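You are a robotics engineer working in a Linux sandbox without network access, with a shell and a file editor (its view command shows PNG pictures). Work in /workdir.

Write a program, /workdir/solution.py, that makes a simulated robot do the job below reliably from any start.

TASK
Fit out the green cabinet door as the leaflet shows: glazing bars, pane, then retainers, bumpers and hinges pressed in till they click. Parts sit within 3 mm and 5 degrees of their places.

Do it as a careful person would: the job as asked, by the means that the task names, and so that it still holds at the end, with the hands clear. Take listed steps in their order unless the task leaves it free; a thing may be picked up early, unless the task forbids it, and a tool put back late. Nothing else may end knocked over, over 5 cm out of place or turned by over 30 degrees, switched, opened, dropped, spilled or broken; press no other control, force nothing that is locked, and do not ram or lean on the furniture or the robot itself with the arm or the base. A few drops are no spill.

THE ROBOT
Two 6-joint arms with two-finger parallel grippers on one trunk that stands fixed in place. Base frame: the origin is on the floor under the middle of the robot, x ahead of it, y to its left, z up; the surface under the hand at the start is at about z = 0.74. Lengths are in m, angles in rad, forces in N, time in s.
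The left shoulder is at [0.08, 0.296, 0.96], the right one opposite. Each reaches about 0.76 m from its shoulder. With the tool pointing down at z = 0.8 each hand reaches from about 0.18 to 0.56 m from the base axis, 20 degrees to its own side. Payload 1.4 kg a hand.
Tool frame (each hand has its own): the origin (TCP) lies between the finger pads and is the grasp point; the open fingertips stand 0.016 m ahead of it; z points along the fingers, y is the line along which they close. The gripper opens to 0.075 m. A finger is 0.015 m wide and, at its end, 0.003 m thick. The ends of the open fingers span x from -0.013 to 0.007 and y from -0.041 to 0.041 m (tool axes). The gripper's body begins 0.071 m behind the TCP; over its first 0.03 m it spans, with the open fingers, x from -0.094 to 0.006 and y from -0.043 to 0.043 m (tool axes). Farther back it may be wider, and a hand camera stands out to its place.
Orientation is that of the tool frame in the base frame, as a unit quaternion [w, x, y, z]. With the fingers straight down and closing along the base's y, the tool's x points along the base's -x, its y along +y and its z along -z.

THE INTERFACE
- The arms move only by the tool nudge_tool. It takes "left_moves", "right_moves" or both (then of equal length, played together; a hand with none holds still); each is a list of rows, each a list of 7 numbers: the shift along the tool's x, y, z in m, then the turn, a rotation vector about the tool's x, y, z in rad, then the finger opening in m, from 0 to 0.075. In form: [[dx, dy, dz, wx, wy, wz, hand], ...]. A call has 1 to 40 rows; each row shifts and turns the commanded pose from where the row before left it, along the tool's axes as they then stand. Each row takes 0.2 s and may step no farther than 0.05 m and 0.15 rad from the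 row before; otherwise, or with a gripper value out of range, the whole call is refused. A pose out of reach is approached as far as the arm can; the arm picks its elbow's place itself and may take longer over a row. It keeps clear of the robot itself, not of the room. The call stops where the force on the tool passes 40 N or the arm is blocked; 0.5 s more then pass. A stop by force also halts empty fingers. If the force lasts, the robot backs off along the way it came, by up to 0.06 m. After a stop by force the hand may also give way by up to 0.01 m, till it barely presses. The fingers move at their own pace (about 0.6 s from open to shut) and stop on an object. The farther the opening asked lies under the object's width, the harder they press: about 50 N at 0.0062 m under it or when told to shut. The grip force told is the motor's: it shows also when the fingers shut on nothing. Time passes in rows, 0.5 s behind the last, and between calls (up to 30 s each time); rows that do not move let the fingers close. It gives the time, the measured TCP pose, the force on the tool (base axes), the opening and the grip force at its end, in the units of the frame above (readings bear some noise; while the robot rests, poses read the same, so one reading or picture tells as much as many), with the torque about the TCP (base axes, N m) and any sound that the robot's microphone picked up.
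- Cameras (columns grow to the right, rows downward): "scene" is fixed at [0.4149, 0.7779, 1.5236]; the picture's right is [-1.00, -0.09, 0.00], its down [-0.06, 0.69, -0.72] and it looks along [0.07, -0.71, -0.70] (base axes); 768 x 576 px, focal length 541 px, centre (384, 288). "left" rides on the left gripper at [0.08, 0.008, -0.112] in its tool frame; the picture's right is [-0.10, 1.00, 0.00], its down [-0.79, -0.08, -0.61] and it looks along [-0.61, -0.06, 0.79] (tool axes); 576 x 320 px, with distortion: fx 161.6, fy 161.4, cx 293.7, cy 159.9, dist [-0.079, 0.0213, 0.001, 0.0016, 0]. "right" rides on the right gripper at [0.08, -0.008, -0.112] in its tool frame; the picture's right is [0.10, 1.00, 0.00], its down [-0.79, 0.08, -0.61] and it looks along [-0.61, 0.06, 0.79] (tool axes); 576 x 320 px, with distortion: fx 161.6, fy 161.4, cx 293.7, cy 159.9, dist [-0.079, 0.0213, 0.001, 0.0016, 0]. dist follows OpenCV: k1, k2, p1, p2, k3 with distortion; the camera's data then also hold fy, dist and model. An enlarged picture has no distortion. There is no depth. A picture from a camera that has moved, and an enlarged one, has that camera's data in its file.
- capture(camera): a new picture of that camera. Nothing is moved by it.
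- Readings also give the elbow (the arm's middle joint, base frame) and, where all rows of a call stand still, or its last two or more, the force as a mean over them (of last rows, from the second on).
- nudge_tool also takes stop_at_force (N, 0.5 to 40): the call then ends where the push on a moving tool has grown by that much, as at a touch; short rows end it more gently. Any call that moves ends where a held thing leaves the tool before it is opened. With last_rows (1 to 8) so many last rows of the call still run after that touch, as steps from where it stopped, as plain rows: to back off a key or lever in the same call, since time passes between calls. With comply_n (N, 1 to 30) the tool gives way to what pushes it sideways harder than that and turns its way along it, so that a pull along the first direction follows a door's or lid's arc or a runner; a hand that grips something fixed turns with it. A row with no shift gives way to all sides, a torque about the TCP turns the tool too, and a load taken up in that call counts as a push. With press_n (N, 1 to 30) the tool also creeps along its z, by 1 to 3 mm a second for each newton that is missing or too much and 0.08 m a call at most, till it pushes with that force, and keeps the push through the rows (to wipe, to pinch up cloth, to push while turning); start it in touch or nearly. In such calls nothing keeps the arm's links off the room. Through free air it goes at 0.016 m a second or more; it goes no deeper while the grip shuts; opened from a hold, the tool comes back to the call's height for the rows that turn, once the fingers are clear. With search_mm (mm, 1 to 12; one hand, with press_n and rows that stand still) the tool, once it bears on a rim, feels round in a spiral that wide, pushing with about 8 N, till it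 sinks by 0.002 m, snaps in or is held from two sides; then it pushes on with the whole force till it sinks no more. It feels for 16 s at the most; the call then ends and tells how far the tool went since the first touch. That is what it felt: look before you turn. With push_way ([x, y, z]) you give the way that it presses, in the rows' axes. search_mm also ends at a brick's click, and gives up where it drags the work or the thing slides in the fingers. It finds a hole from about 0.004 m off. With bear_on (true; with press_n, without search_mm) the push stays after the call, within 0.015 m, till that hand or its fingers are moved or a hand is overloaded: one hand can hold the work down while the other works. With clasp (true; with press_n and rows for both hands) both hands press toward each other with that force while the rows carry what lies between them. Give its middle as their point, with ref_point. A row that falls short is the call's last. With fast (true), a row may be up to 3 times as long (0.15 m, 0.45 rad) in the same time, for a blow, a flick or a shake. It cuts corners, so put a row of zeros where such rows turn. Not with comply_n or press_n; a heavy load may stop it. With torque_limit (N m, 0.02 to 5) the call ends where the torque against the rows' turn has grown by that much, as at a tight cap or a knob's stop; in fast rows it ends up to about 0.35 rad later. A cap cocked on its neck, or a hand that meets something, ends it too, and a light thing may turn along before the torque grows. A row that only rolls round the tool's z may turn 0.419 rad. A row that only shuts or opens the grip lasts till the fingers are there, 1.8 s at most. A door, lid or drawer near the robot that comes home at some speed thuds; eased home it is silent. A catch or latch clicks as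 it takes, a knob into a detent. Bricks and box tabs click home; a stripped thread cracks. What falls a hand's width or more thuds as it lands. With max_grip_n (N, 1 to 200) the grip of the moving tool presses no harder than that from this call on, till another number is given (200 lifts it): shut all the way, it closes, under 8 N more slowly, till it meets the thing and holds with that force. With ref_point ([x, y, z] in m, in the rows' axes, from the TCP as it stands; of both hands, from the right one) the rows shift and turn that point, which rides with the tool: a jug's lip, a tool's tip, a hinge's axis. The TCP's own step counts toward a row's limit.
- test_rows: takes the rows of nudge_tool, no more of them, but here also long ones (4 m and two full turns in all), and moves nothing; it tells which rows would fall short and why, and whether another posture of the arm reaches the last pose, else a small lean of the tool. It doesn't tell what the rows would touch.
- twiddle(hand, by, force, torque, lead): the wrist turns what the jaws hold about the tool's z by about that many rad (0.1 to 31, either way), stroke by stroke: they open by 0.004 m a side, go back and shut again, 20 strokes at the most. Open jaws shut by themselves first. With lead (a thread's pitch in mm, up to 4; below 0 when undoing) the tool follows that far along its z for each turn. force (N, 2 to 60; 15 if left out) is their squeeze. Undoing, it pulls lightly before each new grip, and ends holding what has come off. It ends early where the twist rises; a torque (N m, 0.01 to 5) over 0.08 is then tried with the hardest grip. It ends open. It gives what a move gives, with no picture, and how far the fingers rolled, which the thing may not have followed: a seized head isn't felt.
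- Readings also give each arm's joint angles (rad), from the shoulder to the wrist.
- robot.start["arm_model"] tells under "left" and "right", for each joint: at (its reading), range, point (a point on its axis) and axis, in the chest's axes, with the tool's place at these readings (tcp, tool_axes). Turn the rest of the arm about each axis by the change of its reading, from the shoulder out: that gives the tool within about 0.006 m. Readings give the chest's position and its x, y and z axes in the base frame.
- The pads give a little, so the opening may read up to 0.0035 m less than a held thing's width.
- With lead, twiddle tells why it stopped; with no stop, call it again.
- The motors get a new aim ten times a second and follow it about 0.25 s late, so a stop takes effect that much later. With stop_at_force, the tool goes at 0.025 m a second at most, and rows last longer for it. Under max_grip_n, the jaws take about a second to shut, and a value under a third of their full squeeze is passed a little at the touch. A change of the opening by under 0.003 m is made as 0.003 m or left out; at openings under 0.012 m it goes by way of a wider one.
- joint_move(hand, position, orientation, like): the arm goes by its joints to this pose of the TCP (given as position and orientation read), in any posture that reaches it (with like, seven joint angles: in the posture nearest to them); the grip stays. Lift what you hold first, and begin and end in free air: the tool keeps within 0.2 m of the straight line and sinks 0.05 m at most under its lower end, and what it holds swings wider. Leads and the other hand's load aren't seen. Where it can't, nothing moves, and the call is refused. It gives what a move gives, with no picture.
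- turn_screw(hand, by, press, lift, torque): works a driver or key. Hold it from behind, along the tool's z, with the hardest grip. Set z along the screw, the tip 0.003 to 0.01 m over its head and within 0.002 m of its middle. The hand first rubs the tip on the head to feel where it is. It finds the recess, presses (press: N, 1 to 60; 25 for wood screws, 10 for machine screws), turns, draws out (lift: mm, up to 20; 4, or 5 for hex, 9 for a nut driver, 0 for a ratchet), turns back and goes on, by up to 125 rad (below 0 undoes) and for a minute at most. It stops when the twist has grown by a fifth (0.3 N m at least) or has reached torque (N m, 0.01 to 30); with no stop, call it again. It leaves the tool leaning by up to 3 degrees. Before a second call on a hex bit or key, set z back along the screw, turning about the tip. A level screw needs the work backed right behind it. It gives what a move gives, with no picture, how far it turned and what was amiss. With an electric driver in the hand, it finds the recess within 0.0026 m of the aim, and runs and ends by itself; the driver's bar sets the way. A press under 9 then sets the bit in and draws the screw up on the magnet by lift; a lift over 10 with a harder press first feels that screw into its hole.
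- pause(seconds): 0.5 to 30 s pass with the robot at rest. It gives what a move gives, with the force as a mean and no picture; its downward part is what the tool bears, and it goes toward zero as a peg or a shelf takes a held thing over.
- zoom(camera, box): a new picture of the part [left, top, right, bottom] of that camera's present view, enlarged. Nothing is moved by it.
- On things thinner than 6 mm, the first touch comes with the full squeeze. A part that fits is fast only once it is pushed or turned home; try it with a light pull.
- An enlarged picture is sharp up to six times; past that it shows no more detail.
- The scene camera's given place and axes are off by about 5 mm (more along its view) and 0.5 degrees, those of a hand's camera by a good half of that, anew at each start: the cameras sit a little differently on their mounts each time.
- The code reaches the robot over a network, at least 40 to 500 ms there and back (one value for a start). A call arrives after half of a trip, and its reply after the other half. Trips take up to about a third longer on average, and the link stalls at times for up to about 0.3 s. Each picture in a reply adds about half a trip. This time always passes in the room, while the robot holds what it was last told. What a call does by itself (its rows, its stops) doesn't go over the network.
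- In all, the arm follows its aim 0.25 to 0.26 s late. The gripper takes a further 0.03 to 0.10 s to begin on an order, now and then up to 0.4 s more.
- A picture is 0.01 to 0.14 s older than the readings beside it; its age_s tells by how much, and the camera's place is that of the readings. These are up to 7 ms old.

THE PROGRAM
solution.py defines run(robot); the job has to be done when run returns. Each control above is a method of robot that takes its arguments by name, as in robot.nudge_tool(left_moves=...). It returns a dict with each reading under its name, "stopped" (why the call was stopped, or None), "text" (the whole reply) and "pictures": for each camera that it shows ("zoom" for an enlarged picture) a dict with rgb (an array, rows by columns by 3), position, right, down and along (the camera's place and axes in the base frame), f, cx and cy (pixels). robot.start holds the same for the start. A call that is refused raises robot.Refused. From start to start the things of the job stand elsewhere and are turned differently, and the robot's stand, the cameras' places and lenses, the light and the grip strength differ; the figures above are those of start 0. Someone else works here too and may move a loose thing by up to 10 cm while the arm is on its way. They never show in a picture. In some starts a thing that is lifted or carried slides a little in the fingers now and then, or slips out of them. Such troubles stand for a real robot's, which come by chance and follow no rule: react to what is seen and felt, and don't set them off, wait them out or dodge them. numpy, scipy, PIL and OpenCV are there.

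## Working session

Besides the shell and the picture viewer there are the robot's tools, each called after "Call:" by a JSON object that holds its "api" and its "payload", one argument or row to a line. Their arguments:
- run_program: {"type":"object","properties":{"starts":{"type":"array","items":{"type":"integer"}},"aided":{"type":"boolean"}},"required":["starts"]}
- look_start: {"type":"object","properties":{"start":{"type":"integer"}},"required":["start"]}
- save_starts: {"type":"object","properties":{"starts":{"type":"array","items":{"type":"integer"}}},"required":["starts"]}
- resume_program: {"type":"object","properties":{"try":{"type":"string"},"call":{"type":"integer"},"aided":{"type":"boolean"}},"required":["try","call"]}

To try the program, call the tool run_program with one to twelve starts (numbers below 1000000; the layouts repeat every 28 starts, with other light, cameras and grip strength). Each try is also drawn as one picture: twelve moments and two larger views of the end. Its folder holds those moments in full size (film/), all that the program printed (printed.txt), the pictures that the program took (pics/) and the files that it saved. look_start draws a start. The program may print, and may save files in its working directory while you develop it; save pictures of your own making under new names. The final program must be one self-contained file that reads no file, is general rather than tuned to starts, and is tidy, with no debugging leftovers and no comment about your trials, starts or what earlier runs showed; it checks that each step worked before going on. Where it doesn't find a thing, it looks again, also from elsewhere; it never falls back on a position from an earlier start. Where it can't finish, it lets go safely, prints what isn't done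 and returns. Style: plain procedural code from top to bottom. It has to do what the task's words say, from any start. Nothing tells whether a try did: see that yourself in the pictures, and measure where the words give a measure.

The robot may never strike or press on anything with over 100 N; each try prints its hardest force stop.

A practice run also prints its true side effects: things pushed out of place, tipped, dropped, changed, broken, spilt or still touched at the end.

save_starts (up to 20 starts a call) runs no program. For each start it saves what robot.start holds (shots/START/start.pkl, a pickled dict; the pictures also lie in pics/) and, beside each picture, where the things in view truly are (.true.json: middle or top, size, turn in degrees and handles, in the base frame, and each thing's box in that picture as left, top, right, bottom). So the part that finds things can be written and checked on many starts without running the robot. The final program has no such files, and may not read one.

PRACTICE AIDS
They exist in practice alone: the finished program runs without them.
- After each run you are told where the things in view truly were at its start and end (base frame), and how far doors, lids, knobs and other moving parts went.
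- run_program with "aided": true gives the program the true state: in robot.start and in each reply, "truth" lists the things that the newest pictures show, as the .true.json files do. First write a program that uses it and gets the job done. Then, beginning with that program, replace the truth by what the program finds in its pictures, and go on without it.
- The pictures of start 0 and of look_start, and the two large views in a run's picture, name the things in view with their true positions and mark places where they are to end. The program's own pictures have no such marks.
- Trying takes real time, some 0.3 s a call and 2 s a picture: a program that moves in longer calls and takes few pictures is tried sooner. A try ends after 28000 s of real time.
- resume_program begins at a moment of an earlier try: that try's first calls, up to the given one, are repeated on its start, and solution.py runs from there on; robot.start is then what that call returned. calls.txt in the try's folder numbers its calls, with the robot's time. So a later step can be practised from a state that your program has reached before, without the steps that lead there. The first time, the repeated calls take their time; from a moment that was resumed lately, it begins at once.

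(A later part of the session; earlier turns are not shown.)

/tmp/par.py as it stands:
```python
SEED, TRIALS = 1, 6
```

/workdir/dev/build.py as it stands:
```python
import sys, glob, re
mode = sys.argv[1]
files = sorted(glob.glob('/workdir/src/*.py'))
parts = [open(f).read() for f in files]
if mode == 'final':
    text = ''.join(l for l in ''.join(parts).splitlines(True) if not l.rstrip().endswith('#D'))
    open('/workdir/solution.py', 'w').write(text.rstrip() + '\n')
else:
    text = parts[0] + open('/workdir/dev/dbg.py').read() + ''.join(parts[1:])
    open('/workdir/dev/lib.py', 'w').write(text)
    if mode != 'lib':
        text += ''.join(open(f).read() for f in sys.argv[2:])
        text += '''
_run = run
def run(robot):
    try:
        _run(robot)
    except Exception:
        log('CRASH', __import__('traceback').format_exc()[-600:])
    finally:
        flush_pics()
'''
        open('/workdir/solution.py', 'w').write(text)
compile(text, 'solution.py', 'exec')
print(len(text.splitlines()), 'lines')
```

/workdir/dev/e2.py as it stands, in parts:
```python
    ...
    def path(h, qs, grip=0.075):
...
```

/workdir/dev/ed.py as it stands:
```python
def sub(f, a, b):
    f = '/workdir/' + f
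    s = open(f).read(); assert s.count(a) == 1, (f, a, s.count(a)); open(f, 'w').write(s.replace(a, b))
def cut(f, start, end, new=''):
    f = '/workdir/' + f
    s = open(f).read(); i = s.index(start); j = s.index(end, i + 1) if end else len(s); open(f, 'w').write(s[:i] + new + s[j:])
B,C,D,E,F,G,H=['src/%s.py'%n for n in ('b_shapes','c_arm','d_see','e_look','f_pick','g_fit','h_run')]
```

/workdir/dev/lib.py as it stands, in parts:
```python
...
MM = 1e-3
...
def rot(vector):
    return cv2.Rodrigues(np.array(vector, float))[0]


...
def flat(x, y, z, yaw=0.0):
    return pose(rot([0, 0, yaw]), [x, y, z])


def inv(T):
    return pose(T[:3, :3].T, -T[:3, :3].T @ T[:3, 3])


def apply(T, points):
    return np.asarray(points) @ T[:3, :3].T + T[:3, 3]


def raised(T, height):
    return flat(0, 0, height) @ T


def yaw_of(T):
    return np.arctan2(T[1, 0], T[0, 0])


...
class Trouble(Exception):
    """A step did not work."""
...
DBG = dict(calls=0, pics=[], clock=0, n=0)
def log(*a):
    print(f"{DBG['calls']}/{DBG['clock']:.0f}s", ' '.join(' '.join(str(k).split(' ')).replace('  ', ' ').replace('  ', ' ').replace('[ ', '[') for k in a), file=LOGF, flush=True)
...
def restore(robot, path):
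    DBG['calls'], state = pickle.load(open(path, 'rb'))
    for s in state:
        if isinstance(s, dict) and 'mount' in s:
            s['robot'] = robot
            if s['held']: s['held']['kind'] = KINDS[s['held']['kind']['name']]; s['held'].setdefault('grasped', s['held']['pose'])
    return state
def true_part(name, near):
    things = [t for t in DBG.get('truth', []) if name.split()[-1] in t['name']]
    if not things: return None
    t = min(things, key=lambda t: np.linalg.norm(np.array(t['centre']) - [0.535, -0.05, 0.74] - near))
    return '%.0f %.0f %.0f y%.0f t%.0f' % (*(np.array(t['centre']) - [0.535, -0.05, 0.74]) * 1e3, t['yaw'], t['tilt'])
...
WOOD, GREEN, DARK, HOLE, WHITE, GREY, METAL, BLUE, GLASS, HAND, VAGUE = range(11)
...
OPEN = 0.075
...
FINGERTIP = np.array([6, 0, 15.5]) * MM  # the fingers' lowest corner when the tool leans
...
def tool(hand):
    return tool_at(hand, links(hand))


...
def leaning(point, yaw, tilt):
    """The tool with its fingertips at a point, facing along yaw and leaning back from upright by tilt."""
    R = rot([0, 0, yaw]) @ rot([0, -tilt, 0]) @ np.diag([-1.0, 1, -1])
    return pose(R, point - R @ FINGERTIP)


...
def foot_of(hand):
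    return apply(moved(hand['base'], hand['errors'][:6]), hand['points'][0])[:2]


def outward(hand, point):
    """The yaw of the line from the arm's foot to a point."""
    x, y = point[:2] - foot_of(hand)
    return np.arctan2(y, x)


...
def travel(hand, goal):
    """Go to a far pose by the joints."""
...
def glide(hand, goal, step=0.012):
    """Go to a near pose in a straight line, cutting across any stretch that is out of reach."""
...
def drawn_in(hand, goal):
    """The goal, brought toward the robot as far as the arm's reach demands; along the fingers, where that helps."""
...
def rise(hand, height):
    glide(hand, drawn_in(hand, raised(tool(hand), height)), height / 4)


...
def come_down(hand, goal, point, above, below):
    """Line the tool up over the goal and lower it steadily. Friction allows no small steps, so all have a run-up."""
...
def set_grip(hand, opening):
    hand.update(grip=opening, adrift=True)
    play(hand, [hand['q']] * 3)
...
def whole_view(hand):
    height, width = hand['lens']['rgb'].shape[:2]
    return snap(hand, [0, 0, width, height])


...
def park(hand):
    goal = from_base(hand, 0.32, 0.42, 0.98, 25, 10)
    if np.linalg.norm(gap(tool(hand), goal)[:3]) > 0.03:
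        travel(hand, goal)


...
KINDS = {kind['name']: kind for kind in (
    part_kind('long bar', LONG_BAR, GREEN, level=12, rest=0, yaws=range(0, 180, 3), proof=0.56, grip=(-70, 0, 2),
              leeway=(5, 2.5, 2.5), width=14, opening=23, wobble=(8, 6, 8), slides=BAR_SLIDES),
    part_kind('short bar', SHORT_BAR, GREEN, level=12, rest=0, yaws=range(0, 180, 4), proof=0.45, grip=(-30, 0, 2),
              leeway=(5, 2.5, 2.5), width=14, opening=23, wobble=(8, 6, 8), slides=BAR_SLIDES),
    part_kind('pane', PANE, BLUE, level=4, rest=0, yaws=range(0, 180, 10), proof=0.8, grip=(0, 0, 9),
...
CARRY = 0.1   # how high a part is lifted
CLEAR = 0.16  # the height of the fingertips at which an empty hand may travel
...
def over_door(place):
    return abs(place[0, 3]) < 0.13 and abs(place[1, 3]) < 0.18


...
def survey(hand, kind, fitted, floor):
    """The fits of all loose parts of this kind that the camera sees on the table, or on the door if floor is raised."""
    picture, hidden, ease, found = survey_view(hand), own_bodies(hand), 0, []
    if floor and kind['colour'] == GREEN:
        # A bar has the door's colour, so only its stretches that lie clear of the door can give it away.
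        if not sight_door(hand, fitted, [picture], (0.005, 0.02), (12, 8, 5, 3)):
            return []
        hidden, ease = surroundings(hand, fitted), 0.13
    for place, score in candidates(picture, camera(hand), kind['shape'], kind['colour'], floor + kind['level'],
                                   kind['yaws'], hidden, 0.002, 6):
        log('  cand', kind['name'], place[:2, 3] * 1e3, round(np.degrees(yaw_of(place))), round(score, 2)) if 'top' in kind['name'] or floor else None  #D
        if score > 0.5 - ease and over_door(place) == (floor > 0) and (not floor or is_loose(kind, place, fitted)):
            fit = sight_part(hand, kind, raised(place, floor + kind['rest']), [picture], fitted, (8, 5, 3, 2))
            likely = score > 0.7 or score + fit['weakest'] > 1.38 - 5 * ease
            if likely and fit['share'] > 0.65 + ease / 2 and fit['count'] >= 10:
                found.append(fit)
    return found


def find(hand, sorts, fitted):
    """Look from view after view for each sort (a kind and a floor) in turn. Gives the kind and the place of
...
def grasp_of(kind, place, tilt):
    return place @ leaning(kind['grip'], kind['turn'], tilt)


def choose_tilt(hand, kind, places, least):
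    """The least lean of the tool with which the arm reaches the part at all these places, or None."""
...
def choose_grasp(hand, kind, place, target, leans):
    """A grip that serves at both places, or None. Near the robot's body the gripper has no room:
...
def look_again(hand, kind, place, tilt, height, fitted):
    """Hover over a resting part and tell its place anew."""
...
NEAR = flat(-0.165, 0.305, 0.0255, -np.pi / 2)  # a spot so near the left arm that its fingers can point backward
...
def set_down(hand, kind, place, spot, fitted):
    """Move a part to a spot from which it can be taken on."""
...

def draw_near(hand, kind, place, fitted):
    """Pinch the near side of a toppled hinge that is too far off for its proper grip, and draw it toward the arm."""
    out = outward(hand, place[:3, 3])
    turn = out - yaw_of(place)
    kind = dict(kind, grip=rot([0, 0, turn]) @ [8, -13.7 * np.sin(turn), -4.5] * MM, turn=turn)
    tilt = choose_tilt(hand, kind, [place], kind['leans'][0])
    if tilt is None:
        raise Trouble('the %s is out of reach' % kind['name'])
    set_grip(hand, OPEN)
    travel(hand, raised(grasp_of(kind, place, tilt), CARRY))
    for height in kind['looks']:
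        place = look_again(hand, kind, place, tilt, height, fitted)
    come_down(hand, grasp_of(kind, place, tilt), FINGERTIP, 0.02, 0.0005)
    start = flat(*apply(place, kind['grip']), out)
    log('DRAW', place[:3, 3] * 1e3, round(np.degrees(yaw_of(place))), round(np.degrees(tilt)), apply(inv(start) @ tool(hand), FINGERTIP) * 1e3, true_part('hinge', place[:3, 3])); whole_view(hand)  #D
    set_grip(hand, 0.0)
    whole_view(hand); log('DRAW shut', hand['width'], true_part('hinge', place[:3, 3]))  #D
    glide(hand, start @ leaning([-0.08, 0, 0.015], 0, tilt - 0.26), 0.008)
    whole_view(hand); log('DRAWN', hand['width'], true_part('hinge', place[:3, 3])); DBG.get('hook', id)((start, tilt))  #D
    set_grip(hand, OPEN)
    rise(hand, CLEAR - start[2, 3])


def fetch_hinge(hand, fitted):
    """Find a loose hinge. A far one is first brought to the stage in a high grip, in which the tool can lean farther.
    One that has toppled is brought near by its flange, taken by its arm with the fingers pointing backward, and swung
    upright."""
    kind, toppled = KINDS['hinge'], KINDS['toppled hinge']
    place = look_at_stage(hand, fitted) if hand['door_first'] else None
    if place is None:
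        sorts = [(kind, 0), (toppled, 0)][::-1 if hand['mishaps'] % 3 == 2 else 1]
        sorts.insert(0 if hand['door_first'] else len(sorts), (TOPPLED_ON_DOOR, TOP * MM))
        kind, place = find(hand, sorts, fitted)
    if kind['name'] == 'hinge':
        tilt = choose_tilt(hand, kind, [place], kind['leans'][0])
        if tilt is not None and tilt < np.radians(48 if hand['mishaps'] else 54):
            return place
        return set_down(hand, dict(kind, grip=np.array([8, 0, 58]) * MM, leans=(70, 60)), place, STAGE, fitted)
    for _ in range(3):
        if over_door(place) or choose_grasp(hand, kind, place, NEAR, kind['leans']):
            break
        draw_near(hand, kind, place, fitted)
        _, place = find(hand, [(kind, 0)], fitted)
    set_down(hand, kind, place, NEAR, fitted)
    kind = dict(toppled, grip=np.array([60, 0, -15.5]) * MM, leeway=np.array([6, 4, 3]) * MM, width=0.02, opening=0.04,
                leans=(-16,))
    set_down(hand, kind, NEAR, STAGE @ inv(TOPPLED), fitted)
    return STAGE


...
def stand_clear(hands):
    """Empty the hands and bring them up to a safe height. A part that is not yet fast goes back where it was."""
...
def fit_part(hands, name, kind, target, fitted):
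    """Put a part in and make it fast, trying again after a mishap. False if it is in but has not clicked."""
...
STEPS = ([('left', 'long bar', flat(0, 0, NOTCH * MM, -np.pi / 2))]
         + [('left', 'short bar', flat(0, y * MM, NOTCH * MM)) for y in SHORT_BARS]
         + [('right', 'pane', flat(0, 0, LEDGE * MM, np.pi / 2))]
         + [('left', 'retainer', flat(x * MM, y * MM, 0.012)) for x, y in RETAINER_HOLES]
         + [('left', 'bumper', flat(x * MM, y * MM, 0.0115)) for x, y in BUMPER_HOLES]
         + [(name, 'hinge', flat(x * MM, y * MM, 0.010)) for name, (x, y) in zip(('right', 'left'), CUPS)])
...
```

View /tmp/m.png

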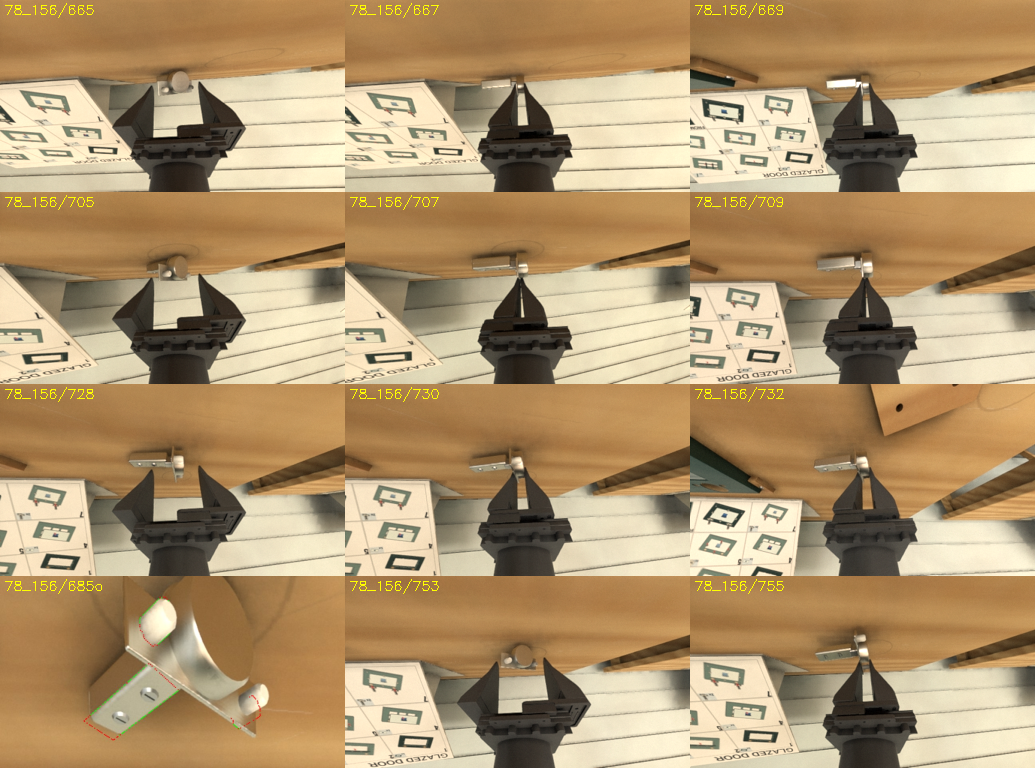

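```bash
cd /workdir; python3 dev/build.py lib; cat > /tmp/t1.py <<'E'
import sys; sys.path.insert(0,'dev')
from lib import *
import pickle
st = pickle.load(open('runs/077_start156/ck_toppled0.pkl','rb'))
print(type(st), len(st))
hand = st[0]
kind = KINDS['toppled hinge']
print('least tilt for proper grip, rows yaw-out, columns x')
for y in (0.33, 0.45):
  for d in range(-90, 91, 15):
    row = []
    for x in (0.0,0.04,0.08,0.12,0.16,0.2,0.24):
        p = flat(x,y,0.0255); p = flat(x,y,0.0255,outward(hand,p[:3,3])+np.radians(d))
        t = choose_tilt(hand, kind, [p, NEAR], 8); t2 = choose_tilt(hand, dict(kind, grip=np.zeros(3)), [p], 8)
        row.append('%3s/%3s' % tuple('-' if k is None else round(np.degrees(k)) for k in (t,t2)))
    print(y, '%4d' % d, '  '.join(row))
E
python3 /tmp/t1.py
```

```text
1737 lines
<class 'tuple'> 2
least tilt for proper grip, rows yaw-out, columns xTraceback (most recent call last):
  File "/tmp/t1.py", line 13, in <module>
    p = flat(x,y,0.0255); p = flat(x,y,0.0255,outward(hand,p[:3,3])+np.radians(d))
                                              ~~~~~~~^^^^^^^^^^^^^^
  File "/workdir/dev/lib.py", line 393, in outward
    x, y = point[:2] - foot_of(hand)
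                       ~~~~~~~^^^^^^
  File "/workdir/dev/lib.py", line 388, in foot_of
    return apply(moved(hand['base'], hand['errors'][:6]), hand['points'][0])[:2]
                       ~~~~^^^^^^^^
TypeError: 'int' object is not subscriptable
```

```bash
cd /workdir; sed -i 's/hand = st\[0\]/hand = st[1][0]/' /tmp/t1.py; python3 /tmp/t1.py
```

```text
<class 'tuple'> 2
least tilt for proper grip, rows yaw-out, columns x
0.33  -90   8/  8    -/  -    -/  -    -/  -    -/  -    -/  -    -/  -
0.33  -75   8/  8   32/ 35    -/  -    -/  -    -/  -    -/  -    -/  -
0.33  -60   8/  8   23/ 22   41/ 40    -/ 59    -/  -    -/  -    -/  -
0.33  -45   9/  8   21/ 19   33/ 31   45/ 43   58/ 56    -/  -    -/  -
0.33  -30  10/  8   20/ 17   30/ 27   40/ 37   50/ 47    -/ 58    -/  -
0.33  -15  11/  8   20/ 17   28/ 26   37/ 34   47/ 43   57/ 53    -/  -
0.33    0  11/  8   20/ 17   28/ 25   37/ 34   46/ 42   55/ 52    -/ 62
0.33   15  11/  8   20/ 17   28/ 26   37/ 34   47/ 43   57/ 53    -/  -
0.33   30  10/  8   20/ 17   30/ 27   40/ 37   50/ 47    -/ 58    -/  -
0.33   45   9/  8   21/ 19   33/ 31   45/ 43   58/ 56    -/  -    -/  -
0.33   60   8/  8   23/ 22   41/ 40    -/ 59    -/  -    -/  -    -/  -
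0.33   75   8/  8   32/ 34    -/  -    -/  -    -/  -    -/  -    -/  -
0.33   90   8/  8    -/  -    -/  -    -/  -    -/  -    -/  -    -/  -
0.45  -90   8/  8    -/  -    -/  -    -/  -    -/  -    -/  -    -/  -
0.45  -75   8/  8   42/ 49    -/  -    -/  -    -/  -    -/  -    -/  -
0.45  -60  11/  8   27/ 26   45/ 44    -/  -    -/  -    -/  -    -/  -
0.45  -45  12/  9   24/ 21   36/ 33   48/ 46    -/ 58    -/  -    -/  -
0.45  -30  13/ 10   22/ 20   32/ 29   42/ 39   52/ 49    -/ 60    -/  -
0.45  -15  13/ 10   22/ 19   30/ 27   39/ 36   48/ 45    -/ 55    -/  -
0.45    0  13/ 10   21/ 19   30/ 27   38/ 35   47/ 44   57/ 53    -/  -
0.45   15  13/ 10   22/ 19   30/ 27   39/ 36   48/ 45    -/ 55    -/  -
0.45   30  13/ 10   22/ 20   32/ 29   42/ 39   52/ 49    -/ 60    -/  -
0.45   45  12/  9   24/ 21   36/ 33   48/ 46    -/ 58    -/  -    -/  -
0.45   60  11/  8   27/ 26   45/ 44    -/  -    -/  -    -/  -    -/  -
0.45   75   8/  8   42/ 48    -/  -    -/  -    -/  -    -/  -    -/  -
0.45   90   8/  8    -/  -    -/  -    -/  -    -/  -    -/  -    -/  -
```

```bash
cd /workdir; PYTHONPATH=dev python3 - <<'E'
from ed import *
cut(H, 'def draw_near(', 'def fetch_hinge(', '''def draw_near(hand, kind, place, fitted):
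    """Pinch the flange of a toppled hinge that lies too far off or too crosswise for its proper grip.
    That swings it side-on, so it is turned halfway back as it is drawn toward the arm."""
    out = outward(hand, place[:3, 3])
    turn = out - yaw_of(place)
    kind = dict(kind, grip=rot([0, 0, turn]) @ [8, -13.7 * np.sin(turn), -4.5] * MM, turn=turn)
    start = flat(*apply(place, kind['grip']), out)
    draw = max(np.linalg.norm(start[:2, 3] - foot_of(hand)) - 0.54, 0)
    end = start @ flat(-draw, 0, 0.015, np.sign(np.sin(turn)) * 0.85)
    tilt = choose_tilt(hand, kind, [place], 40)
    if tilt is None:
        raise Trouble('the %s is out of reach' % kind['name'])
    set_grip(hand, OPEN)
    travel(hand, raised(grasp_of(kind, place, tilt), CARRY))
    for height in kind['looks']:
        place = look_again(hand, kind, place, tilt, height, fitted)
    come_down(hand, grasp_of(kind, place, tilt), FINGERTIP, 0.02, 0.0005)
    log('DRAW', place[:3, 3] * 1e3, round(np.degrees(yaw_of(place))), round(np.degrees(tilt)), apply(inv(start) @ tool(hand), FINGERTIP) * 1e3, true_part('hinge', place[:3, 3])); whole_view(hand)  #D
    set_grip(hand, 0.0)
    whole_view(hand); log('DRAW shut', hand['width'], true_part('hinge', place[:3, 3]))  #D
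    glide(hand, drawn_in(hand, end @ leaning(np.zeros(3), 0, max(tilt - 0.26, 0.7))), 0.008)
    whole_view(hand); log('DRAWN', hand['width'], true_part('hinge', place[:3, 3])); DBG.get('hook', id)((start, tilt))  #D
    set_grip(hand, OPEN)
    rise(hand, CLEAR - start[2, 3])


''')
E
cat > dev/e40.py <<'E'

def hinges():
    return [true_part('hinge', np.array(t['centre']) - [0.535, -0.05, 0.74]) for t in DBG['truth'] if 'hinge' in t['name'] and t['centre'][1] > 0.0]
def run(robot):
    left, right, fitted = restore(robot, '/workdir/runs/077_start156/ck_toppled0.pkl')
    hands = DBG['hands'] = dict(left=left, right=right); hand = left; DBG['part'] = 'hinge'
    name, part, target = STEPS[-1]
    try:
        log('RESULT', fit_part(hands, name, KINDS[part], target, fitted))
    except Trouble as t:
        log('CRASH', t, hinges())
    stand_clear(hands)
    for h in hands.values(): park(h)
E
sed -n 1,60p dev/build.py; python3 dev/build.py dev dev/e40.py
```

```text
import sys, glob, re
mode = sys.argv[1]
files = sorted(glob.glob('/workdir/src/*.py'))
parts = [open(f).read() for f in files]
if mode == 'final':
    text = ''.join(l for l in ''.join(parts).splitlines(True) if not l.rstrip().endswith('#D'))
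    open('/workdir/solution.py', 'w').write(text.rstrip() + '\n')
else:
    text = parts[0] + open('/workdir/dev/dbg.py').read() + ''.join(parts[1:])
    open('/workdir/dev/lib.py', 'w').write(text)
    if mode != 'lib':
        text += ''.join(open(f).read() for f in sys.argv[2:])
        text += '''
_run = run
def run(robot):
    try:
        _run(robot)
    except Exception:
        log('CRASH', __import__('traceback').format_exc()[-600:])
    finally:
        flush_pics()
'''
        open('/workdir/solution.py', 'w').write(text)
compile(text, 'solution.py', 'exec')
print(len(text.splitlines()), 'lines')
1762 lines
```

Call:
{"api": "resume_program", "payload": {
  "try": "077_start156",
  "call": 645,
  "aided": true
}}

```text
start 156: the program ran to its end; ended at 1233 s after 143 calls; force stops 0; side effects: none; picture: runs/079_start156/film.png
truly, at the start (base frame, m): long glazing bar middle [0.534, 0.185, 0.746], turned -6.0 degrees; short glazing bar middle [0.496, 0.246, 0.746], turned -81.0 degrees; short glazing bar middle [0.478, 0.299, 0.746], turned -93.0 degrees; clear pane middle [0.588, -0.392, 0.757], turned -17.0 degrees; glass retainer middle [0.371, 0.402, 0.758], turned -63.0 degrees; glass retainer middle [0.417, 0.425, 0.758], turned -63.0 degrees; glass retainer middle [0.464, 0.448, 0.758], turned -63.0 degrees; glass retainer middle [0.392, 0.359, 0.758], turned -63.0 degrees; stem bumper middle [0.439, 0.382, 0.757], turned -63.0 degrees; stem bumper middle [0.485, 0.405, 0.757], turned -63.0 degrees; cup hinge middle [0.732, 0.331, 0.78], turned -96.0 degrees; fittings block middle [0.428, 0.403, 0.748], turned -63.0 degrees; green door frame middle [0.535, -0.05, 0.751], turned -90.0 degrees
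truly, at the end (base frame, m): long glazing bar middle [0.534, -0.051, 0.751], turned -90.0 degrees; short glazing bar middle [0.534, -0.009, 0.751], turned -90.0 degrees; short glazing bar middle [0.534, -0.092, 0.751], turned -90.0 degrees; clear pane middle [0.534, -0.051, 0.774], turned 90.0 degrees; glass retainer middle [0.535, -0.187, 0.765], turned -128.0 degrees; glass retainer middle [0.534, 0.087, 0.765], turned -108.0 degrees; glass retainer middle [0.448, -0.05, 0.765], turned -125.0 degrees; glass retainer middle [0.622, -0.05, 0.765], turned -105.0 degrees; stem bumper middle [0.43, -0.205, 0.763], turned -127.0 degrees; stem bumper middle [0.429, 0.105, 0.763], turned -105.0 degrees; cup hinge middle [0.642, -0.16, 0.79], turned -90.0 degrees; cup hinge middle [0.642, 0.06, 0.79], turned -90.0 degrees; fittings block middle [0.425, 0.403, 0.748], turned -63.0 degrees
```

```bash
cd /workdir; grep -v "cand\|  part\|  door\|  held" runs/079_start156/log.txt | cut -c1-220; cat runs/079_start156/printed.txt | tail
```

```text
664/1037s  travel lead [-3.8 3.9 18.9 -31.5 0.7 -3.6]
666/1040s  hover [0.7 -5.4 19.3 -13.6 -2.4 -1.7]
674/1053s DRAW [217.2 389. 25.9] -35 56 [6.2 4. -1.5] 248 364 17 y-125 t94
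677/1055s DRAW shut 0.0127 233 344 19 y172 t89
679/1060s DRAWN 0.0127 89 357 20 y-129 t90
688/1072s PICK left toppled hinge [60.7 385.1 25.3] yaw -43 tilt 29
691/1079s  hover [0.1 -9.5 12.1 -12.6 -2.9 2.6]
699/1091s  grasp miss [-0.6 0.1 0.5]
700/1092s  width 0.065 56.3 [15.4 0.1 -1.6]
703/1096s  up [87.5 355. 108.7] 1 truth 87 352 104 y-132 t95
708/1104s  at [-1.5 0. 8.3 -19. 14. -8.2] truth -166 265 23 y179 t94 est [-165.4 267.1 25.8] 1
713/1115s  set [-1.2 1.6 2.3 6. 6.9 0.1] [2.8, 0.3, 0.6]
718/1119s STAGED [-165. 305. 25.5] -164 264 17 y179 t94
720/1122s PICK left toppled hinge [-165. 305. 25.5] yaw -90 tilt -16
732/1140s  grasp miss [1.1 0.9 0.3]
733/1141s  width 0.0173 55.8 [68.9 -0.6 17.5]
736/1144s  up [-166.9 268.3 119.5] 1 truth -165 266 113 y-180 t94
740/1156s  at [7.1 1.9 -1. -4.4 2.3 -16. ] truth -105 72 70 y-91 t1 est [-107.1 71.2 68.6] 94
743/1163s  set [-0.4 -0.8 -0.2 -1.4 -1.3 1. ] [1.4, 1.0, -6.3]
748/1168s STAGED [-112.5 70. 21.5] -105 70 62 y-91 t0
750/1170s PICK left hinge [-105. 70. 22.] yaw 0 tilt 46
764/1191s  grasp miss [0.5 -0.4 0.1]
765/1192s  width 0.0173 56.0 [35. 0.6 37.4]
768/1195s  up [-109.1 72.6 155.9] 1 truth -109 75 154 y-90 t1
770/1201s CHECKPOINT carried11 770
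771/1204s  hover [2. -4.1 0.3 -13.8 -1.5 2.3]
773/1204s  at [-4.6 2.3 20.5 10.2 19.6 -5.4] truth 102 112 70 y-90 t1 est [103.3 111.9 70.3] 1
777/1210s  work [0. 0.] [0.2 -0.6 10. ] 106 110 59 y-89 t1
779/1213s  work [0. 0.] [-1. -0.2 3.2] 106 110 52 y-90 t0
781/1217s  press 16 5 [1. -0.5 2.6 -0.9 -1.9 0. ] 0.0173 107 110 52 y-90 t0
782/1220s  !! None ['heard: snap']
782/1220s  press 23 7 [1. -0.5 2.2 -0.3 1.8 1.1] 0.0173 107 110 50 y-90 t0
786/1226s DONE hinge 107 110 50 y-90 t0
786/1226s CHECKPOINT done12 786
786/1226s RESULT True
```

```bash
cd /workdir; cat > dev/e41.py <<'E'

def hinges():
    return [true_part('hinge', np.array(t['centre']) - [0.535, -0.05, 0.74]) for t in DBG['truth'] if 'hinge' in t['name'] and t['centre'][1] > 0.1]
def truth_place():
    t = [t for t in DBG['truth'] if 'hinge' in t['name'] and t['centre'][1] > 0.1][0]
    c = np.array(t['centre']) - [0.535, -0.05, 0.74]
    return flat(c[0], c[1], 0.0255, np.radians(t['yaw'] + 90)) @ flat(-0.0395, 0, 0)
def run(robot):
    left, right, fitted = restore(robot, '/workdir/runs/077_start156/ck_toppled0.pkl')
    hands = DBG['hands'] = dict(left=left, right=right); hand = left; DBG['part'] = 'hinge'
    rng = np.random.default_rng(SEED)
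    kind = KINDS['toppled hinge']
    def far(place):
        # Take it in the proper grip, put it down as far as that reaches, and shove it on with the open hand's fingers.
        y, d = rng.uniform(0.3, 0.45), rng.uniform(-0.7, 0.6)
        for x in np.arange(0.22, 0.05, -0.005):
            spot = flat(x, y, 0.0255); spot = flat(x, y, 0.0255, outward(hand, spot[:3, 3]) + d)
            if choose_grasp(hand, kind, place, spot, kind['leans']): break
        set_down(hand, kind, place, spot, fitted)
        log('HARNESS put', round(x, 3), round(y, 3), round(np.degrees(d)))
    for trial in range(TRIALS):
        try:
            stand_clear(hands)
            _, place = find(hand, [(kind, 0)], fitted)
            ok = bool(choose_grasp(hand, kind, place, NEAR, kind['leans']))
            log('FOUND', place[:2, 3] * 1e3, round(np.degrees(yaw_of(place))), 'true', truth_place()[:2, 3] * 1e3, round(np.degrees(yaw_of(truth_place()))), ok)
            if ok and place[0, 3] < 0.125:
                far(place)
            else:
                draw_near(hand, kind, place, fitted)
        except Trouble as t:
            log('TROUBLE', t, hinges())
E
echo "SEED, TRIALS = 1, 15" > /tmp/par.py; python3 dev/build.py dev /tmp/par.py dev/e41.py
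```

```text
1782 lines
```

Call:
{"api": "resume_program", "payload": {
  "try": "077_start156",
  "call": 645,
  "aided": true
}}

```text
start 156: the program ran to its end; ended at 1733 s after 387 calls; force stops 0; side effects: none; picture: runs/080_start156/film.png
truly, at the start (base frame, m): long glazing bar middle [0.534, 0.185, 0.746], turned -6.0 degrees; short glazing bar middle [0.496, 0.246, 0.746], turned -81.0 degrees; short glazing bar middle [0.478, 0.299, 0.746], turned -93.0 degrees; clear pane middle [0.588, -0.392, 0.757], turned -17.0 degrees; glass retainer middle [0.371, 0.402, 0.758], turned -63.0 degrees; glass retainer middle [0.417, 0.425, 0.758], turned -63.0 degrees; glass retainer middle [0.464, 0.448, 0.758], turned -63.0 degrees; glass retainer middle [0.392, 0.359, 0.758], turned -63.0 degrees; stem bumper middle [0.439, 0.382, 0.757], turned -63.0 degrees; stem bumper middle [0.485, 0.405, 0.757], turned -63.0 degrees; cup hinge middle [0.732, 0.331, 0.78], turned -96.0 degrees; fittings block middle [0.428, 0.403, 0.748], turned -63.0 degrees; green door frame middle [0.535, -0.05, 0.751], turned -90.0 degrees
truly, at the end (base frame, m): long glazing bar middle [0.534, -0.051, 0.751], turned -90.0 degrees; short glazing bar middle [0.534, -0.009, 0.751], turned -90.0 degrees; short glazing bar middle [0.534, -0.092, 0.751], turned -90.0 degrees; clear pane middle [0.534, -0.051, 0.774], turned 90.0 degrees; glass retainer middle [0.535, -0.187, 0.765], turned -128.0 degrees; glass retainer middle [0.534, 0.087, 0.765], turned -108.0 degrees; glass retainer middle [0.448, -0.05, 0.765], turned -125.0 degrees; glass retainer middle [0.622, -0.05, 0.765], turned -105.0 degrees; stem bumper middle [0.43, -0.205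, 0.763], turned -127.0 degrees; stem bumper middle [0.429, 0.105, 0.763], turned -105.0 degrees; cup hinge middle [0.642, -0.16, 0.79], turned -90.0 degrees; cup hinge middle [0.783, 0.362, 0.757], turned -87.0 degrees; green door frame middle [0.535, -0.05, 0.751], turned -90.0 degrees
```

```bash
cd /workdir; grep  "FOUND\|DRAW\|HARNESS\|TROUBLE\|CRASH" runs/080_start156/log.txt | cut -c1-220
```

```text
649/1007s FOUND [210.1 385.6] -23 true [215.6 386.7] -35 False
660/1029s DRAW [217.8 388.8 25.1] -36 56 [5.6 1.4 -3.9] 248 364 17 y-125 t94
663/1031s DRAW shut 0.013 231 347 19 y170 t90
665/1037s DRAWN 0.0127 91 356 23 y-129 t90
673/1048s FOUND [58. 378.9] -45 true [57.6 375.4] -42 True
710/1130s TROUBLE the fingers would not settle round the toppled hinge ['87 349 17 y-132 t94']
717/1140s FOUND [57.4 379.4] -42 true [57.6 375.4] -42 True
753/1220s TROUBLE the fingers would not settle round the toppled hinge ['87 349 17 y-132 t94']
760/1230s FOUND [57.8 380.8] -45 true [57.6 375.4] -42 True
795/1297s TROUBLE the fingers would not settle round the toppled hinge ['87 349 17 y-132 t94']
802/1307s FOUND [57.4 377.8] -42 true [57.6 375.4] -42 True
836/1375s TROUBLE the fingers would not settle round the toppled hinge ['87 349 17 y-132 t94']
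843/1384s FOUND [58.5 380.4] -44 true [57.6 375.4] -42 True
880/1471s TROUBLE the fingers would not settle round the toppled hinge ['87 349 17 y-132 t94']
887/1481s FOUND [56.4 380.5] -43 true [57.6 375.4] -42 True
934/1563s HARNESS put 0.205 0.413 0
948/1587s TROUBLE no toppled hinge was found ['248 412 17 y-87 t94']
960/1608s TROUBLE no toppled hinge was found ['248 412 17 y-87 t94']
972/1629s TROUBLE no toppled hinge was found ['248 412 17 y-87 t94']
984/1650s TROUBLE no toppled hinge was found ['248 412 17 y-87 t94']
996/1670s TROUBLE no toppled hinge was found ['248 412 17 y-87 t94']
1008/1691s TROUBLE no toppled hinge was found ['248 412 17 y-87 t94']
1020/1712s TROUBLE no toppled hinge was found ['248 412 17 y-87 t94']
1032/1733s TROUBLE no toppled hinge was found ['248 412 17 y-87 t94']
```

```bash
cd /workdir; awk -F/ '$1>=673 && $1<=711' runs/080_start156/log.txt | grep "PICK\|miss\|TROUBLE" | cut -c1-200; awk -F/ '$1>=934 && $1<=948' runs/080_start156/log.txt | cut -c1-200; ls runs/080_start156/my | grep "09[34].*pkl"
```

```text
675/1048s PICK left toppled hinge [58. 378.9 25.2] yaw -45 tilt 58
686/1090s  grasp miss [1.9 2.6 9.1]
694/1104s  grasp miss [-0.5 2.4 9.7]
702/1117s  grasp miss [0.2 1.9 9.2]
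710/1130s  grasp miss [0.4 0.5 9.8]
710/1130s TROUBLE the fingers would not settle round the toppled hinge ['87 349 17 y-132 t94']
934/1563s HARNESS put 0.205 0.413 0
938/1570s  cand toppled hinge [-72.6 143. ] -88 0.52
938/1570s  cand toppled hinge [-94.6 119. ] 2 0.5
938/1570s  cand toppled hinge [-26.6 699. ] 2 0.5
938/1570s  part 0.36 21 [-26.6 699. 25.5] [0. 0. 0. 0. 0.1 -30. ] -0.0
938/1570s  cand toppled hinge [57.4 683. ] 44 0.47
938/1570s  cand toppled hinge [11.4 695. ] 8 0.46
938/1570s  cand toppled hinge [43.4 27. ] -94 0.46
940/1573s  cand toppled hinge [184.4 -136.9] -88 0.73
940/1573s  part 0.0 0 [184.4 -136.9 25.5] [0. 0. 0. -0. 0. 0.] 0.0
940/1573s  cand toppled hinge [190.4 -56.9] -94 0.72
940/1573s  part 0.32 9 [190. -58.1 25.6] [1.2 -0.3 0.1 -165.9 0.1 -15.6] 0.09
940/1573s  cand toppled hinge [184.4 -100.9] -88 0.71
940/1573s  part 0.0 0 [187.3 -102.7 25.5] [1.8 2.9 -0. -178.3 -0.  8.9] 0.0
940/1573s  cand toppled hinge [212.4 381.1] 32 0.69
940/1573s  part 0.42 18 [218.7 377.8 25.2] [3.6 -6.1 -0.3 139.5 -0.2 -9.8] 0.16
940/1573s  cand toppled hinge [240.4 465.1] -88 0.66
940/1573s  part 0.41 16 [242.1 467. 25.8] [-1.9 1.8 0.3 68. -0. 8.7] 0.38
940/1573s  cand toppled hinge [176.4 235.1] -4 0.66
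940/1573s  part 0.3 13 [176.4 236.3 25.5] [-0. 1.3 -0. 10.2 0. 20.1] -0.0
942/1576s  cand toppled hinge [242.9 461.9] -94 0.66
942/1576s  part 0.42 15 [241.5 464.2 25.3] [-2.2 -1.6 -0.2 42.3 -0.3 63.1] 0.36
942/1576s  cand toppled hinge [208.9 447.9] -28 0.66
942/1576s  part 0.42 22 [216.4 450.2 25.1] [5.6 5.6 -0.4 -212.5 -0.2 -7.8] 0.34
942/1576s  cand toppled hinge [210.9 381.9] 32 0.62
942/1576s  part 0.26 16 [217. 379.6 25.6] [4. -5.1 0.1 84.1 -0.1 -12.9] 0.22
942/1576s  cand toppled hinge [208.9 421.9] -4 0.62
942/1576s  part 0.89 66 [207.4 414.5 25.6] [-1. -7.5 0.1 9.4 0.2 127.5] 0.63
942/1576s  cand toppled hinge [148.9 683.9] 38 0.59
942/1576s  part 0.17 11 [149.2 683.5 25.5] [0. -0.4 0. -5. 0. 44.3] -0.0
942/1576s  cand toppled hinge [190.9 787.9] 50 0.58
942/1576s  part 0.24 17 [192.8 789.6 25.8] [2.5 -0.4 0.3 -44.2 -0.2 -26.5] 0.22
944/1580s  cand toppled hinge [-69.3 141.8] -94 0.66
944/1580s  cand toppled hinge [-69.3 101.8] -94 0.59
944/1580s  cand toppled hinge [-117.3 11.8] -94 0.57
944/1580s  cand toppled hinge [-71.3 77.8] -94 0.47
944/1580s  cand toppled hinge [-67.3 165.8] -94 0.43
944/1580s  cand toppled hinge [-97.3 -26.2] 68 0.42
946/1583s  cand toppled hinge [213.5 387.1] 26 0.73
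946/1583s  part 0.26 15 [217.9 383.8 25.2] [2.5 -4.9 -0.3 97.4 -0.2 -4.9] 0.17
946/1583s  cand toppled hinge [247.5 467.1] -94 0.67
946/1583s  part 0.44 26 [246.2 468.2 25.3] [-1. -1.4 -0.2 69.9 -0.3 64.1] 0.34
946/1583s  cand toppled hinge [215.5 453.1] -34 0.56
946/1583s  part 0.24 13 [215. 452. 25.4] [0.2 -1.2 -0.1 5.9 0. -6.6] 0.0
946/1583s  cand toppled hinge [211.5 427.1] -10 0.55
946/1583s  part 0.58 34 [211.8 423.6 25.7] [0.8 -3.4 0.2 -91.1 0.1 75.1] 0.32
946/1583s  cand toppled hinge [-142.5 -174.9] -4 0.55
946/1583s  part 0.0 0 [-142.5 -174.9 25.5] [0. -0. 0. -0. -0. -0.] 0.0
946/1583s  cand toppled hinge [-114.5 13.1] -94 0.55
948/1587s  cand toppled hinge [-69.2 144.1] -88 0.52
948/1587s  cand toppled hinge [-69.2 -17.9] -88 0.5
948/1587s  cand toppled hinge [-63.2 120.1] -94 0.45
948/1587s  cand toppled hinge [-79.2 -113.9] 68 0.42
948/1587s  cand toppled hinge [-117.2 -109.9] -88 0.4
948/1587s  cand toppled hinge [-107.2 -5.9] 8 0.4
948/1587s TROUBLE no toppled hinge was found ['248 412 17 y-87 t94']
0933.pkl
0938.pkl
0940.pkl
0942.pkl
0944.pkl
0946.pkl
0948.pkl
```

```bash
cd /workdir; PYTHONPATH=dev python3 - <<'E'
from ed import *
sub(F, """            likely = score > 0.7 or score + fit['weakest'] > 1.38 - 5 * ease
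""", """            likely = score > 0.7 or score + fit['weakest'] > 1.38 - 5 * ease
            likely |= kind['colour'] == METAL and fit['share'] > 0.8 and fit['count'] > 40
""")
sub(H, """        if over_door(place) or choose_grasp(hand, kind, place, NEAR, kind['leans']):
            break
""", """        tilt = choose_tilt(hand, kind, [place, NEAR], kind['leans'][-1])
        if over_door(place) or tilt is not None and tilt < np.radians(50):
            break
""")
E
sed -i "s/if choose_grasp(hand, kind, place, spot, kind\['leans'\]): break/c = choose_grasp(hand, kind, place, spot, kind['leans'])\n            if c and c[2] < np.radians(54): break/" dev/e41.py
echo "SEED, TRIALS = 2, 21" > /tmp/par.py; python3 dev/build.py dev /tmp/par.py dev/e41.py
```

```text
1785 lines
```

Call:
{"api": "resume_program", "payload": {
  "try": "077_start156",
  "call": 645,
  "aided": true
}}

```text
start 156: the program ran to its end; ended at 1752 s after 426 calls; force stops 0; side effects: none; picture: runs/081_start156/film.png
truly, at the start (base frame, m): long glazing bar middle [0.534, 0.185, 0.746], turned -6.0 degrees; short glazing bar middle [0.496, 0.246, 0.746], turned -81.0 degrees; short glazing bar middle [0.478, 0.299, 0.746], turned -93.0 degrees; clear pane middle [0.588, -0.392, 0.757], turned -17.0 degrees; glass retainer middle [0.371, 0.402, 0.758], turned -63.0 degrees; glass retainer middle [0.417, 0.425, 0.758], turned -63.0 degrees; glass retainer middle [0.464, 0.448, 0.758], turned -63.0 degrees; glass retainer middle [0.392, 0.359, 0.758], turned -63.0 degrees; stem bumper middle [0.439, 0.382, 0.757], turned -63.0 degrees; stem bumper middle [0.485, 0.405, 0.757], turned -63.0 degrees; cup hinge middle [0.732, 0.331, 0.78], turned -96.0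 degrees; fittings block middle [0.428, 0.403, 0.748], turned -63.0 degrees; green door frame middle [0.535, -0.05, 0.751], turned -90.0 degrees
truly, at the end (base frame, m): long glazing bar middle [0.534, -0.051, 0.751], turned -90.0 degrees; short glazing bar middle [0.534, -0.009, 0.751], turned -90.0 degrees; short glazing bar middle [0.534, -0.092, 0.751], turned -90.0 degrees; clear pane middle [0.534, -0.051, 0.774], turned 90.0 degrees; glass retainer middle [0.535, -0.187, 0.765], turned -128.0 degrees; glass retainer middle [0.534, 0.087, 0.765], turned -108.0 degrees; glass retainer middle [0.448, -0.05, 0.765], turned -125.0 degrees; glass retainer middle [0.622, -0.05, 0.765], turned -105.0 degrees; stem bumper middle [0.43, -0.205, 0.763], turned -127.0 degrees; stem bumper middle [0.429, 0.105, 0.763], turned -105.0 degrees; cup hinge middle [0.642, -0.16, 0.79], turned -90.0 degrees; cup hinge middle [0.791, 0.327, 0.757], turned -6.0 degrees; fittings block middle [0.425, 0.403, 0.748], turned -63.0 degrees; green door frame middle [0.535, -0.05, 0.751], turned -90.0 degrees
```

```bash
cd /workdir; grep  "FOUND\|DRAW\|HARNESS\|TROUBLE\|CRASH\|miss" runs/081_start156/log.txt | cut -c1-220
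```

```text
649/1007s FOUND [207.5 386.9] -24 true [215.6 386.7] -35 False
655/1019s TROUBLE a pose is out of reach ['248 364 17 y-125 t94']
661/1030s FOUND [214. 385.3] -33 true [215.6 386.7] -35 False
674/1055s DRAW [216.6 388.8 25.9] -35 57 [0.3 3.1 -4.3] 248 364 17 y-125 t94
677/1057s DRAW shut 0.0118 249 346 19 y-179 t89
679/1062s DRAWN 0.0118 95 367 19 y-129 t90
687/1073s FOUND [60.5 390.2] -40 true [60.9 386.3] -38 True
703/1107s  grasp miss [-0.4 0.2 -1.7]
722/1136s HARNESS put 0.185 0.339 -18
729/1145s FOUND [184.7 338.4] -18 true [186.7 336.9] -19 True
742/1168s DRAW [187. 338.4 26.1] -19 50 [5.2 0.2 8. ] 224 324 17 y-109 t94
745/1170s DRAW shut 0.0112 192 291 25 y-170 t79
747/1175s DRAWN 0.0112 81 298 24 y-122 t81
755/1186s FOUND [53.5 324.3] -32 true [54.9 323.5] -33 True
769/1230s  grasp miss [0.1 -0.1 -0. ]
790/1262s HARNESS put 0.16 0.422 -33
797/1271s FOUND [163.5 426.7] -26 true [164.8 422.9] -27 True
809/1292s DRAW [164.1 424.8 25.7] -27 46 [1.3 -2. 1.2] 200 405 17 y-117 t94
812/1294s DRAW shut 0.0125 176 382 20 y-172 t88
814/1299s DRAWN 0.0125 77 379 19 y-123 t89
822/1310s FOUND [46.6 406.6] -35 true [47.3 403.1] -34 True
839/1344s  grasp miss [-0.5 0.3 -0.8]
858/1372s HARNESS put 0.185 0.39 14
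867/1384s FOUND [187.1 391.1] 18 true [188. 389.1] 16 True
880/1407s DRAW [188.8 390.9 26. ] 16 50 [5.3 -0.4 8.5] 226 400 17 y-74 t94
883/1408s DRAW shut 0.0115 224 426 19 y4 t89
885/1413s DRAWN 0.0115 98 393 20 y-43 t88
893/1424s FOUND [64.6 376.3] 45 true [66.1 373.1] 45 True
909/1476s  grasp miss [-0.2 1.6 0.3]
930/1508s HARNESS put 0.16 0.328 -36
937/1518s FOUND [163.1 330.8] -40 true [165.2 327.9] -41 True
950/1541s DRAW [166. 329. 25.2] -41 45 [4.4 -1.8 -0.9] 195 302 17 y-131 t94
953/1542s DRAW shut 0.0115 169 285 23 y176 t89
955/1547s DRAWN 0.0115 73 291 19 y-134 t89
963/1558s FOUND [43.5 315.3] -43 true [45.1 316.9] -45 True
978/1589s  grasp miss [-0.2 -0.4 -2.2]
999/1621s HARNESS put 0.19 0.341 9
1008/1634s FOUND [189.7 354.2] 11 true [192. 352.8] 9 True
1021/1656s DRAW [191.6 354.5 26.4] 10 51 [4. 1.1 5.9] 231 359 17 y-81 t94
1024/1658s DRAW shut 0.0 257 376 17 y-6 t94
1026/1663s DRAWN 0.0 256 377 17 y-6 t94
1033/1674s FOUND [255.7 422.6] -89 true [251.9 337.7] 84 False
1033/1674s TROUBLE the toppled hinge is out of reach ['256 377 17 y-6 t94']
1037/1682s FOUND [257.7 419.5] -93 true [251.9 337.7] 84 False
1037/1682s TROUBLE the toppled hinge is out of reach ['256 377 17 y-6 t94']
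1047/1701s FOUND [230.8 371.9] -19 true [251.9 337.7] 84 False
1047/1701s TROUBLE the toppled hinge is out of reach ['256 377 17 y-6 t94']
1051/1710s FOUND [254.2 420.3] -90 true [251.9 337.7] 84 False
1051/1710s TROUBLE the toppled hinge is out of reach ['256 377 17 y-6 t94']
1055/1718s FOUND [258.6 422.7] -93 true [251.9 337.7] 84 False
1055/1718s TROUBLE the toppled hinge is out of reach ['256 377 17 y-6 t94']
1059/1726s FOUND [254.5 420.9] -89 true [251.9 337.7] 84 False
1059/1726s TROUBLE the toppled hinge is out of reach ['256 377 17 y-6 t94']
1063/1734s FOUND [252.4 423.6] -89 true [251.9 337.7] 84 False
1063/1734s TROUBLE the toppled hinge is out of reach ['256 377 17 y-6 t94']
1067/1743s FOUND [257.8 421.8] -93 true [251.9 337.7] 84 False
1067/1743s TROUBLE the toppled hinge is out of reach ['256 377 17 y-6 t94']
1071/1751s FOUND [257.4 421.4] -93 true [251.9 337.7] 84 False
1071/1751s TROUBLE the toppled hinge is out of reach ['256 377 17 y-6 t94']
```

```bash
cd /workdir; PYTHONPATH=dev python3 - <<'E'
from ed import *
sub(H, """    That swings it side-on, so it is turned halfway back as it is drawn toward the arm.\"\"\"
""", """    If that swings it side-on, it is turned halfway back as it is drawn toward the arm.\"\"\"
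""")
sub(H, """    kind = dict(kind, grip=rot([0, 0, turn]) @ [8, -13.7 * np.sin(turn), -4.5] * MM, turn=turn)
    start = flat(*apply(place, kind['grip']), out)
    draw = max(np.linalg.norm(start[:2, 3] - foot_of(hand)) - 0.54, 0)
    end = start @ flat(-draw, 0, 0.015, np.sign(np.sin(turn)) * 0.85)
""", """    depth = 17 if abs(turn) < 0.35 else 8
    kind = dict(kind, grip=rot([0, 0, turn]) @ [depth, -13.7 * np.sin(turn), -6] * MM, turn=turn)
""")
sub(H, """    log('DRAW', place""", """    start = flat(*apply(place, kind['grip']), out)
    log('DRAW', place""")
sub(H, """    glide(hand, drawn_in(hand, end @ leaning""", """    draw = max(np.linalg.norm(start[:2, 3] - foot_of(hand)) - 0.54, 0)
    end = start @ flat(-draw, 0, 0.015, 0.85 * np.sign(np.sin(turn)) * (hand['width'] < 0.025))
    glide(hand, drawn_in(hand, end @ leaning""")
E
sed -i "s/rng.uniform(-0.7, 0.6)/rng.uniform(-0.4, 0.4)/" dev/e41.py
echo "SEED, TRIALS = 3, 17" > /tmp/par.py; python3 dev/build.py dev /tmp/par.py dev/e41.py
```

```text
1786 lines
```

Call:
{"api": "resume_program", "payload": {
  "try": "077_start156",
  "call": 645,
  "aided": true
}}

```text
start 156: the program ran to its end; ended at 1585 s after 340 calls; force stops 0; side effects: none; picture: runs/082_start156/film.png
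truly, at the start (base frame, m): long glazing bar middle [0.534, 0.185, 0.746], turned -6.0 degrees; short glazing bar middle [0.496, 0.246, 0.746], turned -81.0 degrees; short glazing bar middle [0.478, 0.299, 0.746], turned -93.0 degrees; clear pane middle [0.588, -0.392, 0.757], turned -17.0 degrees; glass retainer middle [0.371, 0.402, 0.758], turned -63.0 degrees; glass retainer middle [0.417, 0.425, 0.758], turned -63.0 degrees; glass retainer middle [0.464, 0.448, 0.758], turned -63.0 degrees; glass retainer middle [0.392, 0.359, 0.758], turned -63.0 degrees; stem bumper middle [0.439, 0.382, 0.757], turned -63.0 degrees; stem bumper middle [0.485, 0.405, 0.757], turned -63.0 degrees; cup hinge middle [0.732, 0.331, 0.78], turned -96.0 degrees; fittings block middle [0.428, 0.403, 0.748], turned -63.0 degrees; green door frame middle [0.535, -0.05, 0.751], turned -90.0 degrees
truly, at the end (base frame, m): long glazing bar middle [0.534, -0.051, 0.751], turned -90.0 degrees; short glazing bar middle [0.534, -0.009, 0.751], turned -90.0 degrees; short glazing bar middle [0.534, -0.092, 0.751], turned -90.0 degrees; clear pane middle [0.534, -0.051, 0.774], turned 90.0 degrees; glass retainer middle [0.535, -0.187, 0.765], turned -128.0 degrees; glass retainer middle [0.534, 0.087, 0.765], turned -108.0 degrees; glass retainer middle [0.448, -0.05, 0.765], turned -125.0 degrees; glass retainer middle [0.622, -0.05, 0.765], turned -105.0 degrees; stem bumper middle [0.43, -0.205, 0.763], turned -127.0 degrees; stem bumper middle [0.429, 0.105, 0.763], turned -105.0 degrees; cup hinge middle [0.642, -0.16, 0.79], turned -90.0 degrees; cup hinge middle [0.788, 0.287, 0.757], turned 179.0 degrees; fittings block middle [0.425, 0.403, 0.748], turned -63.0 degrees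; green door frame middle [0.535, -0.05, 0.751], turned -90.0 degrees
```

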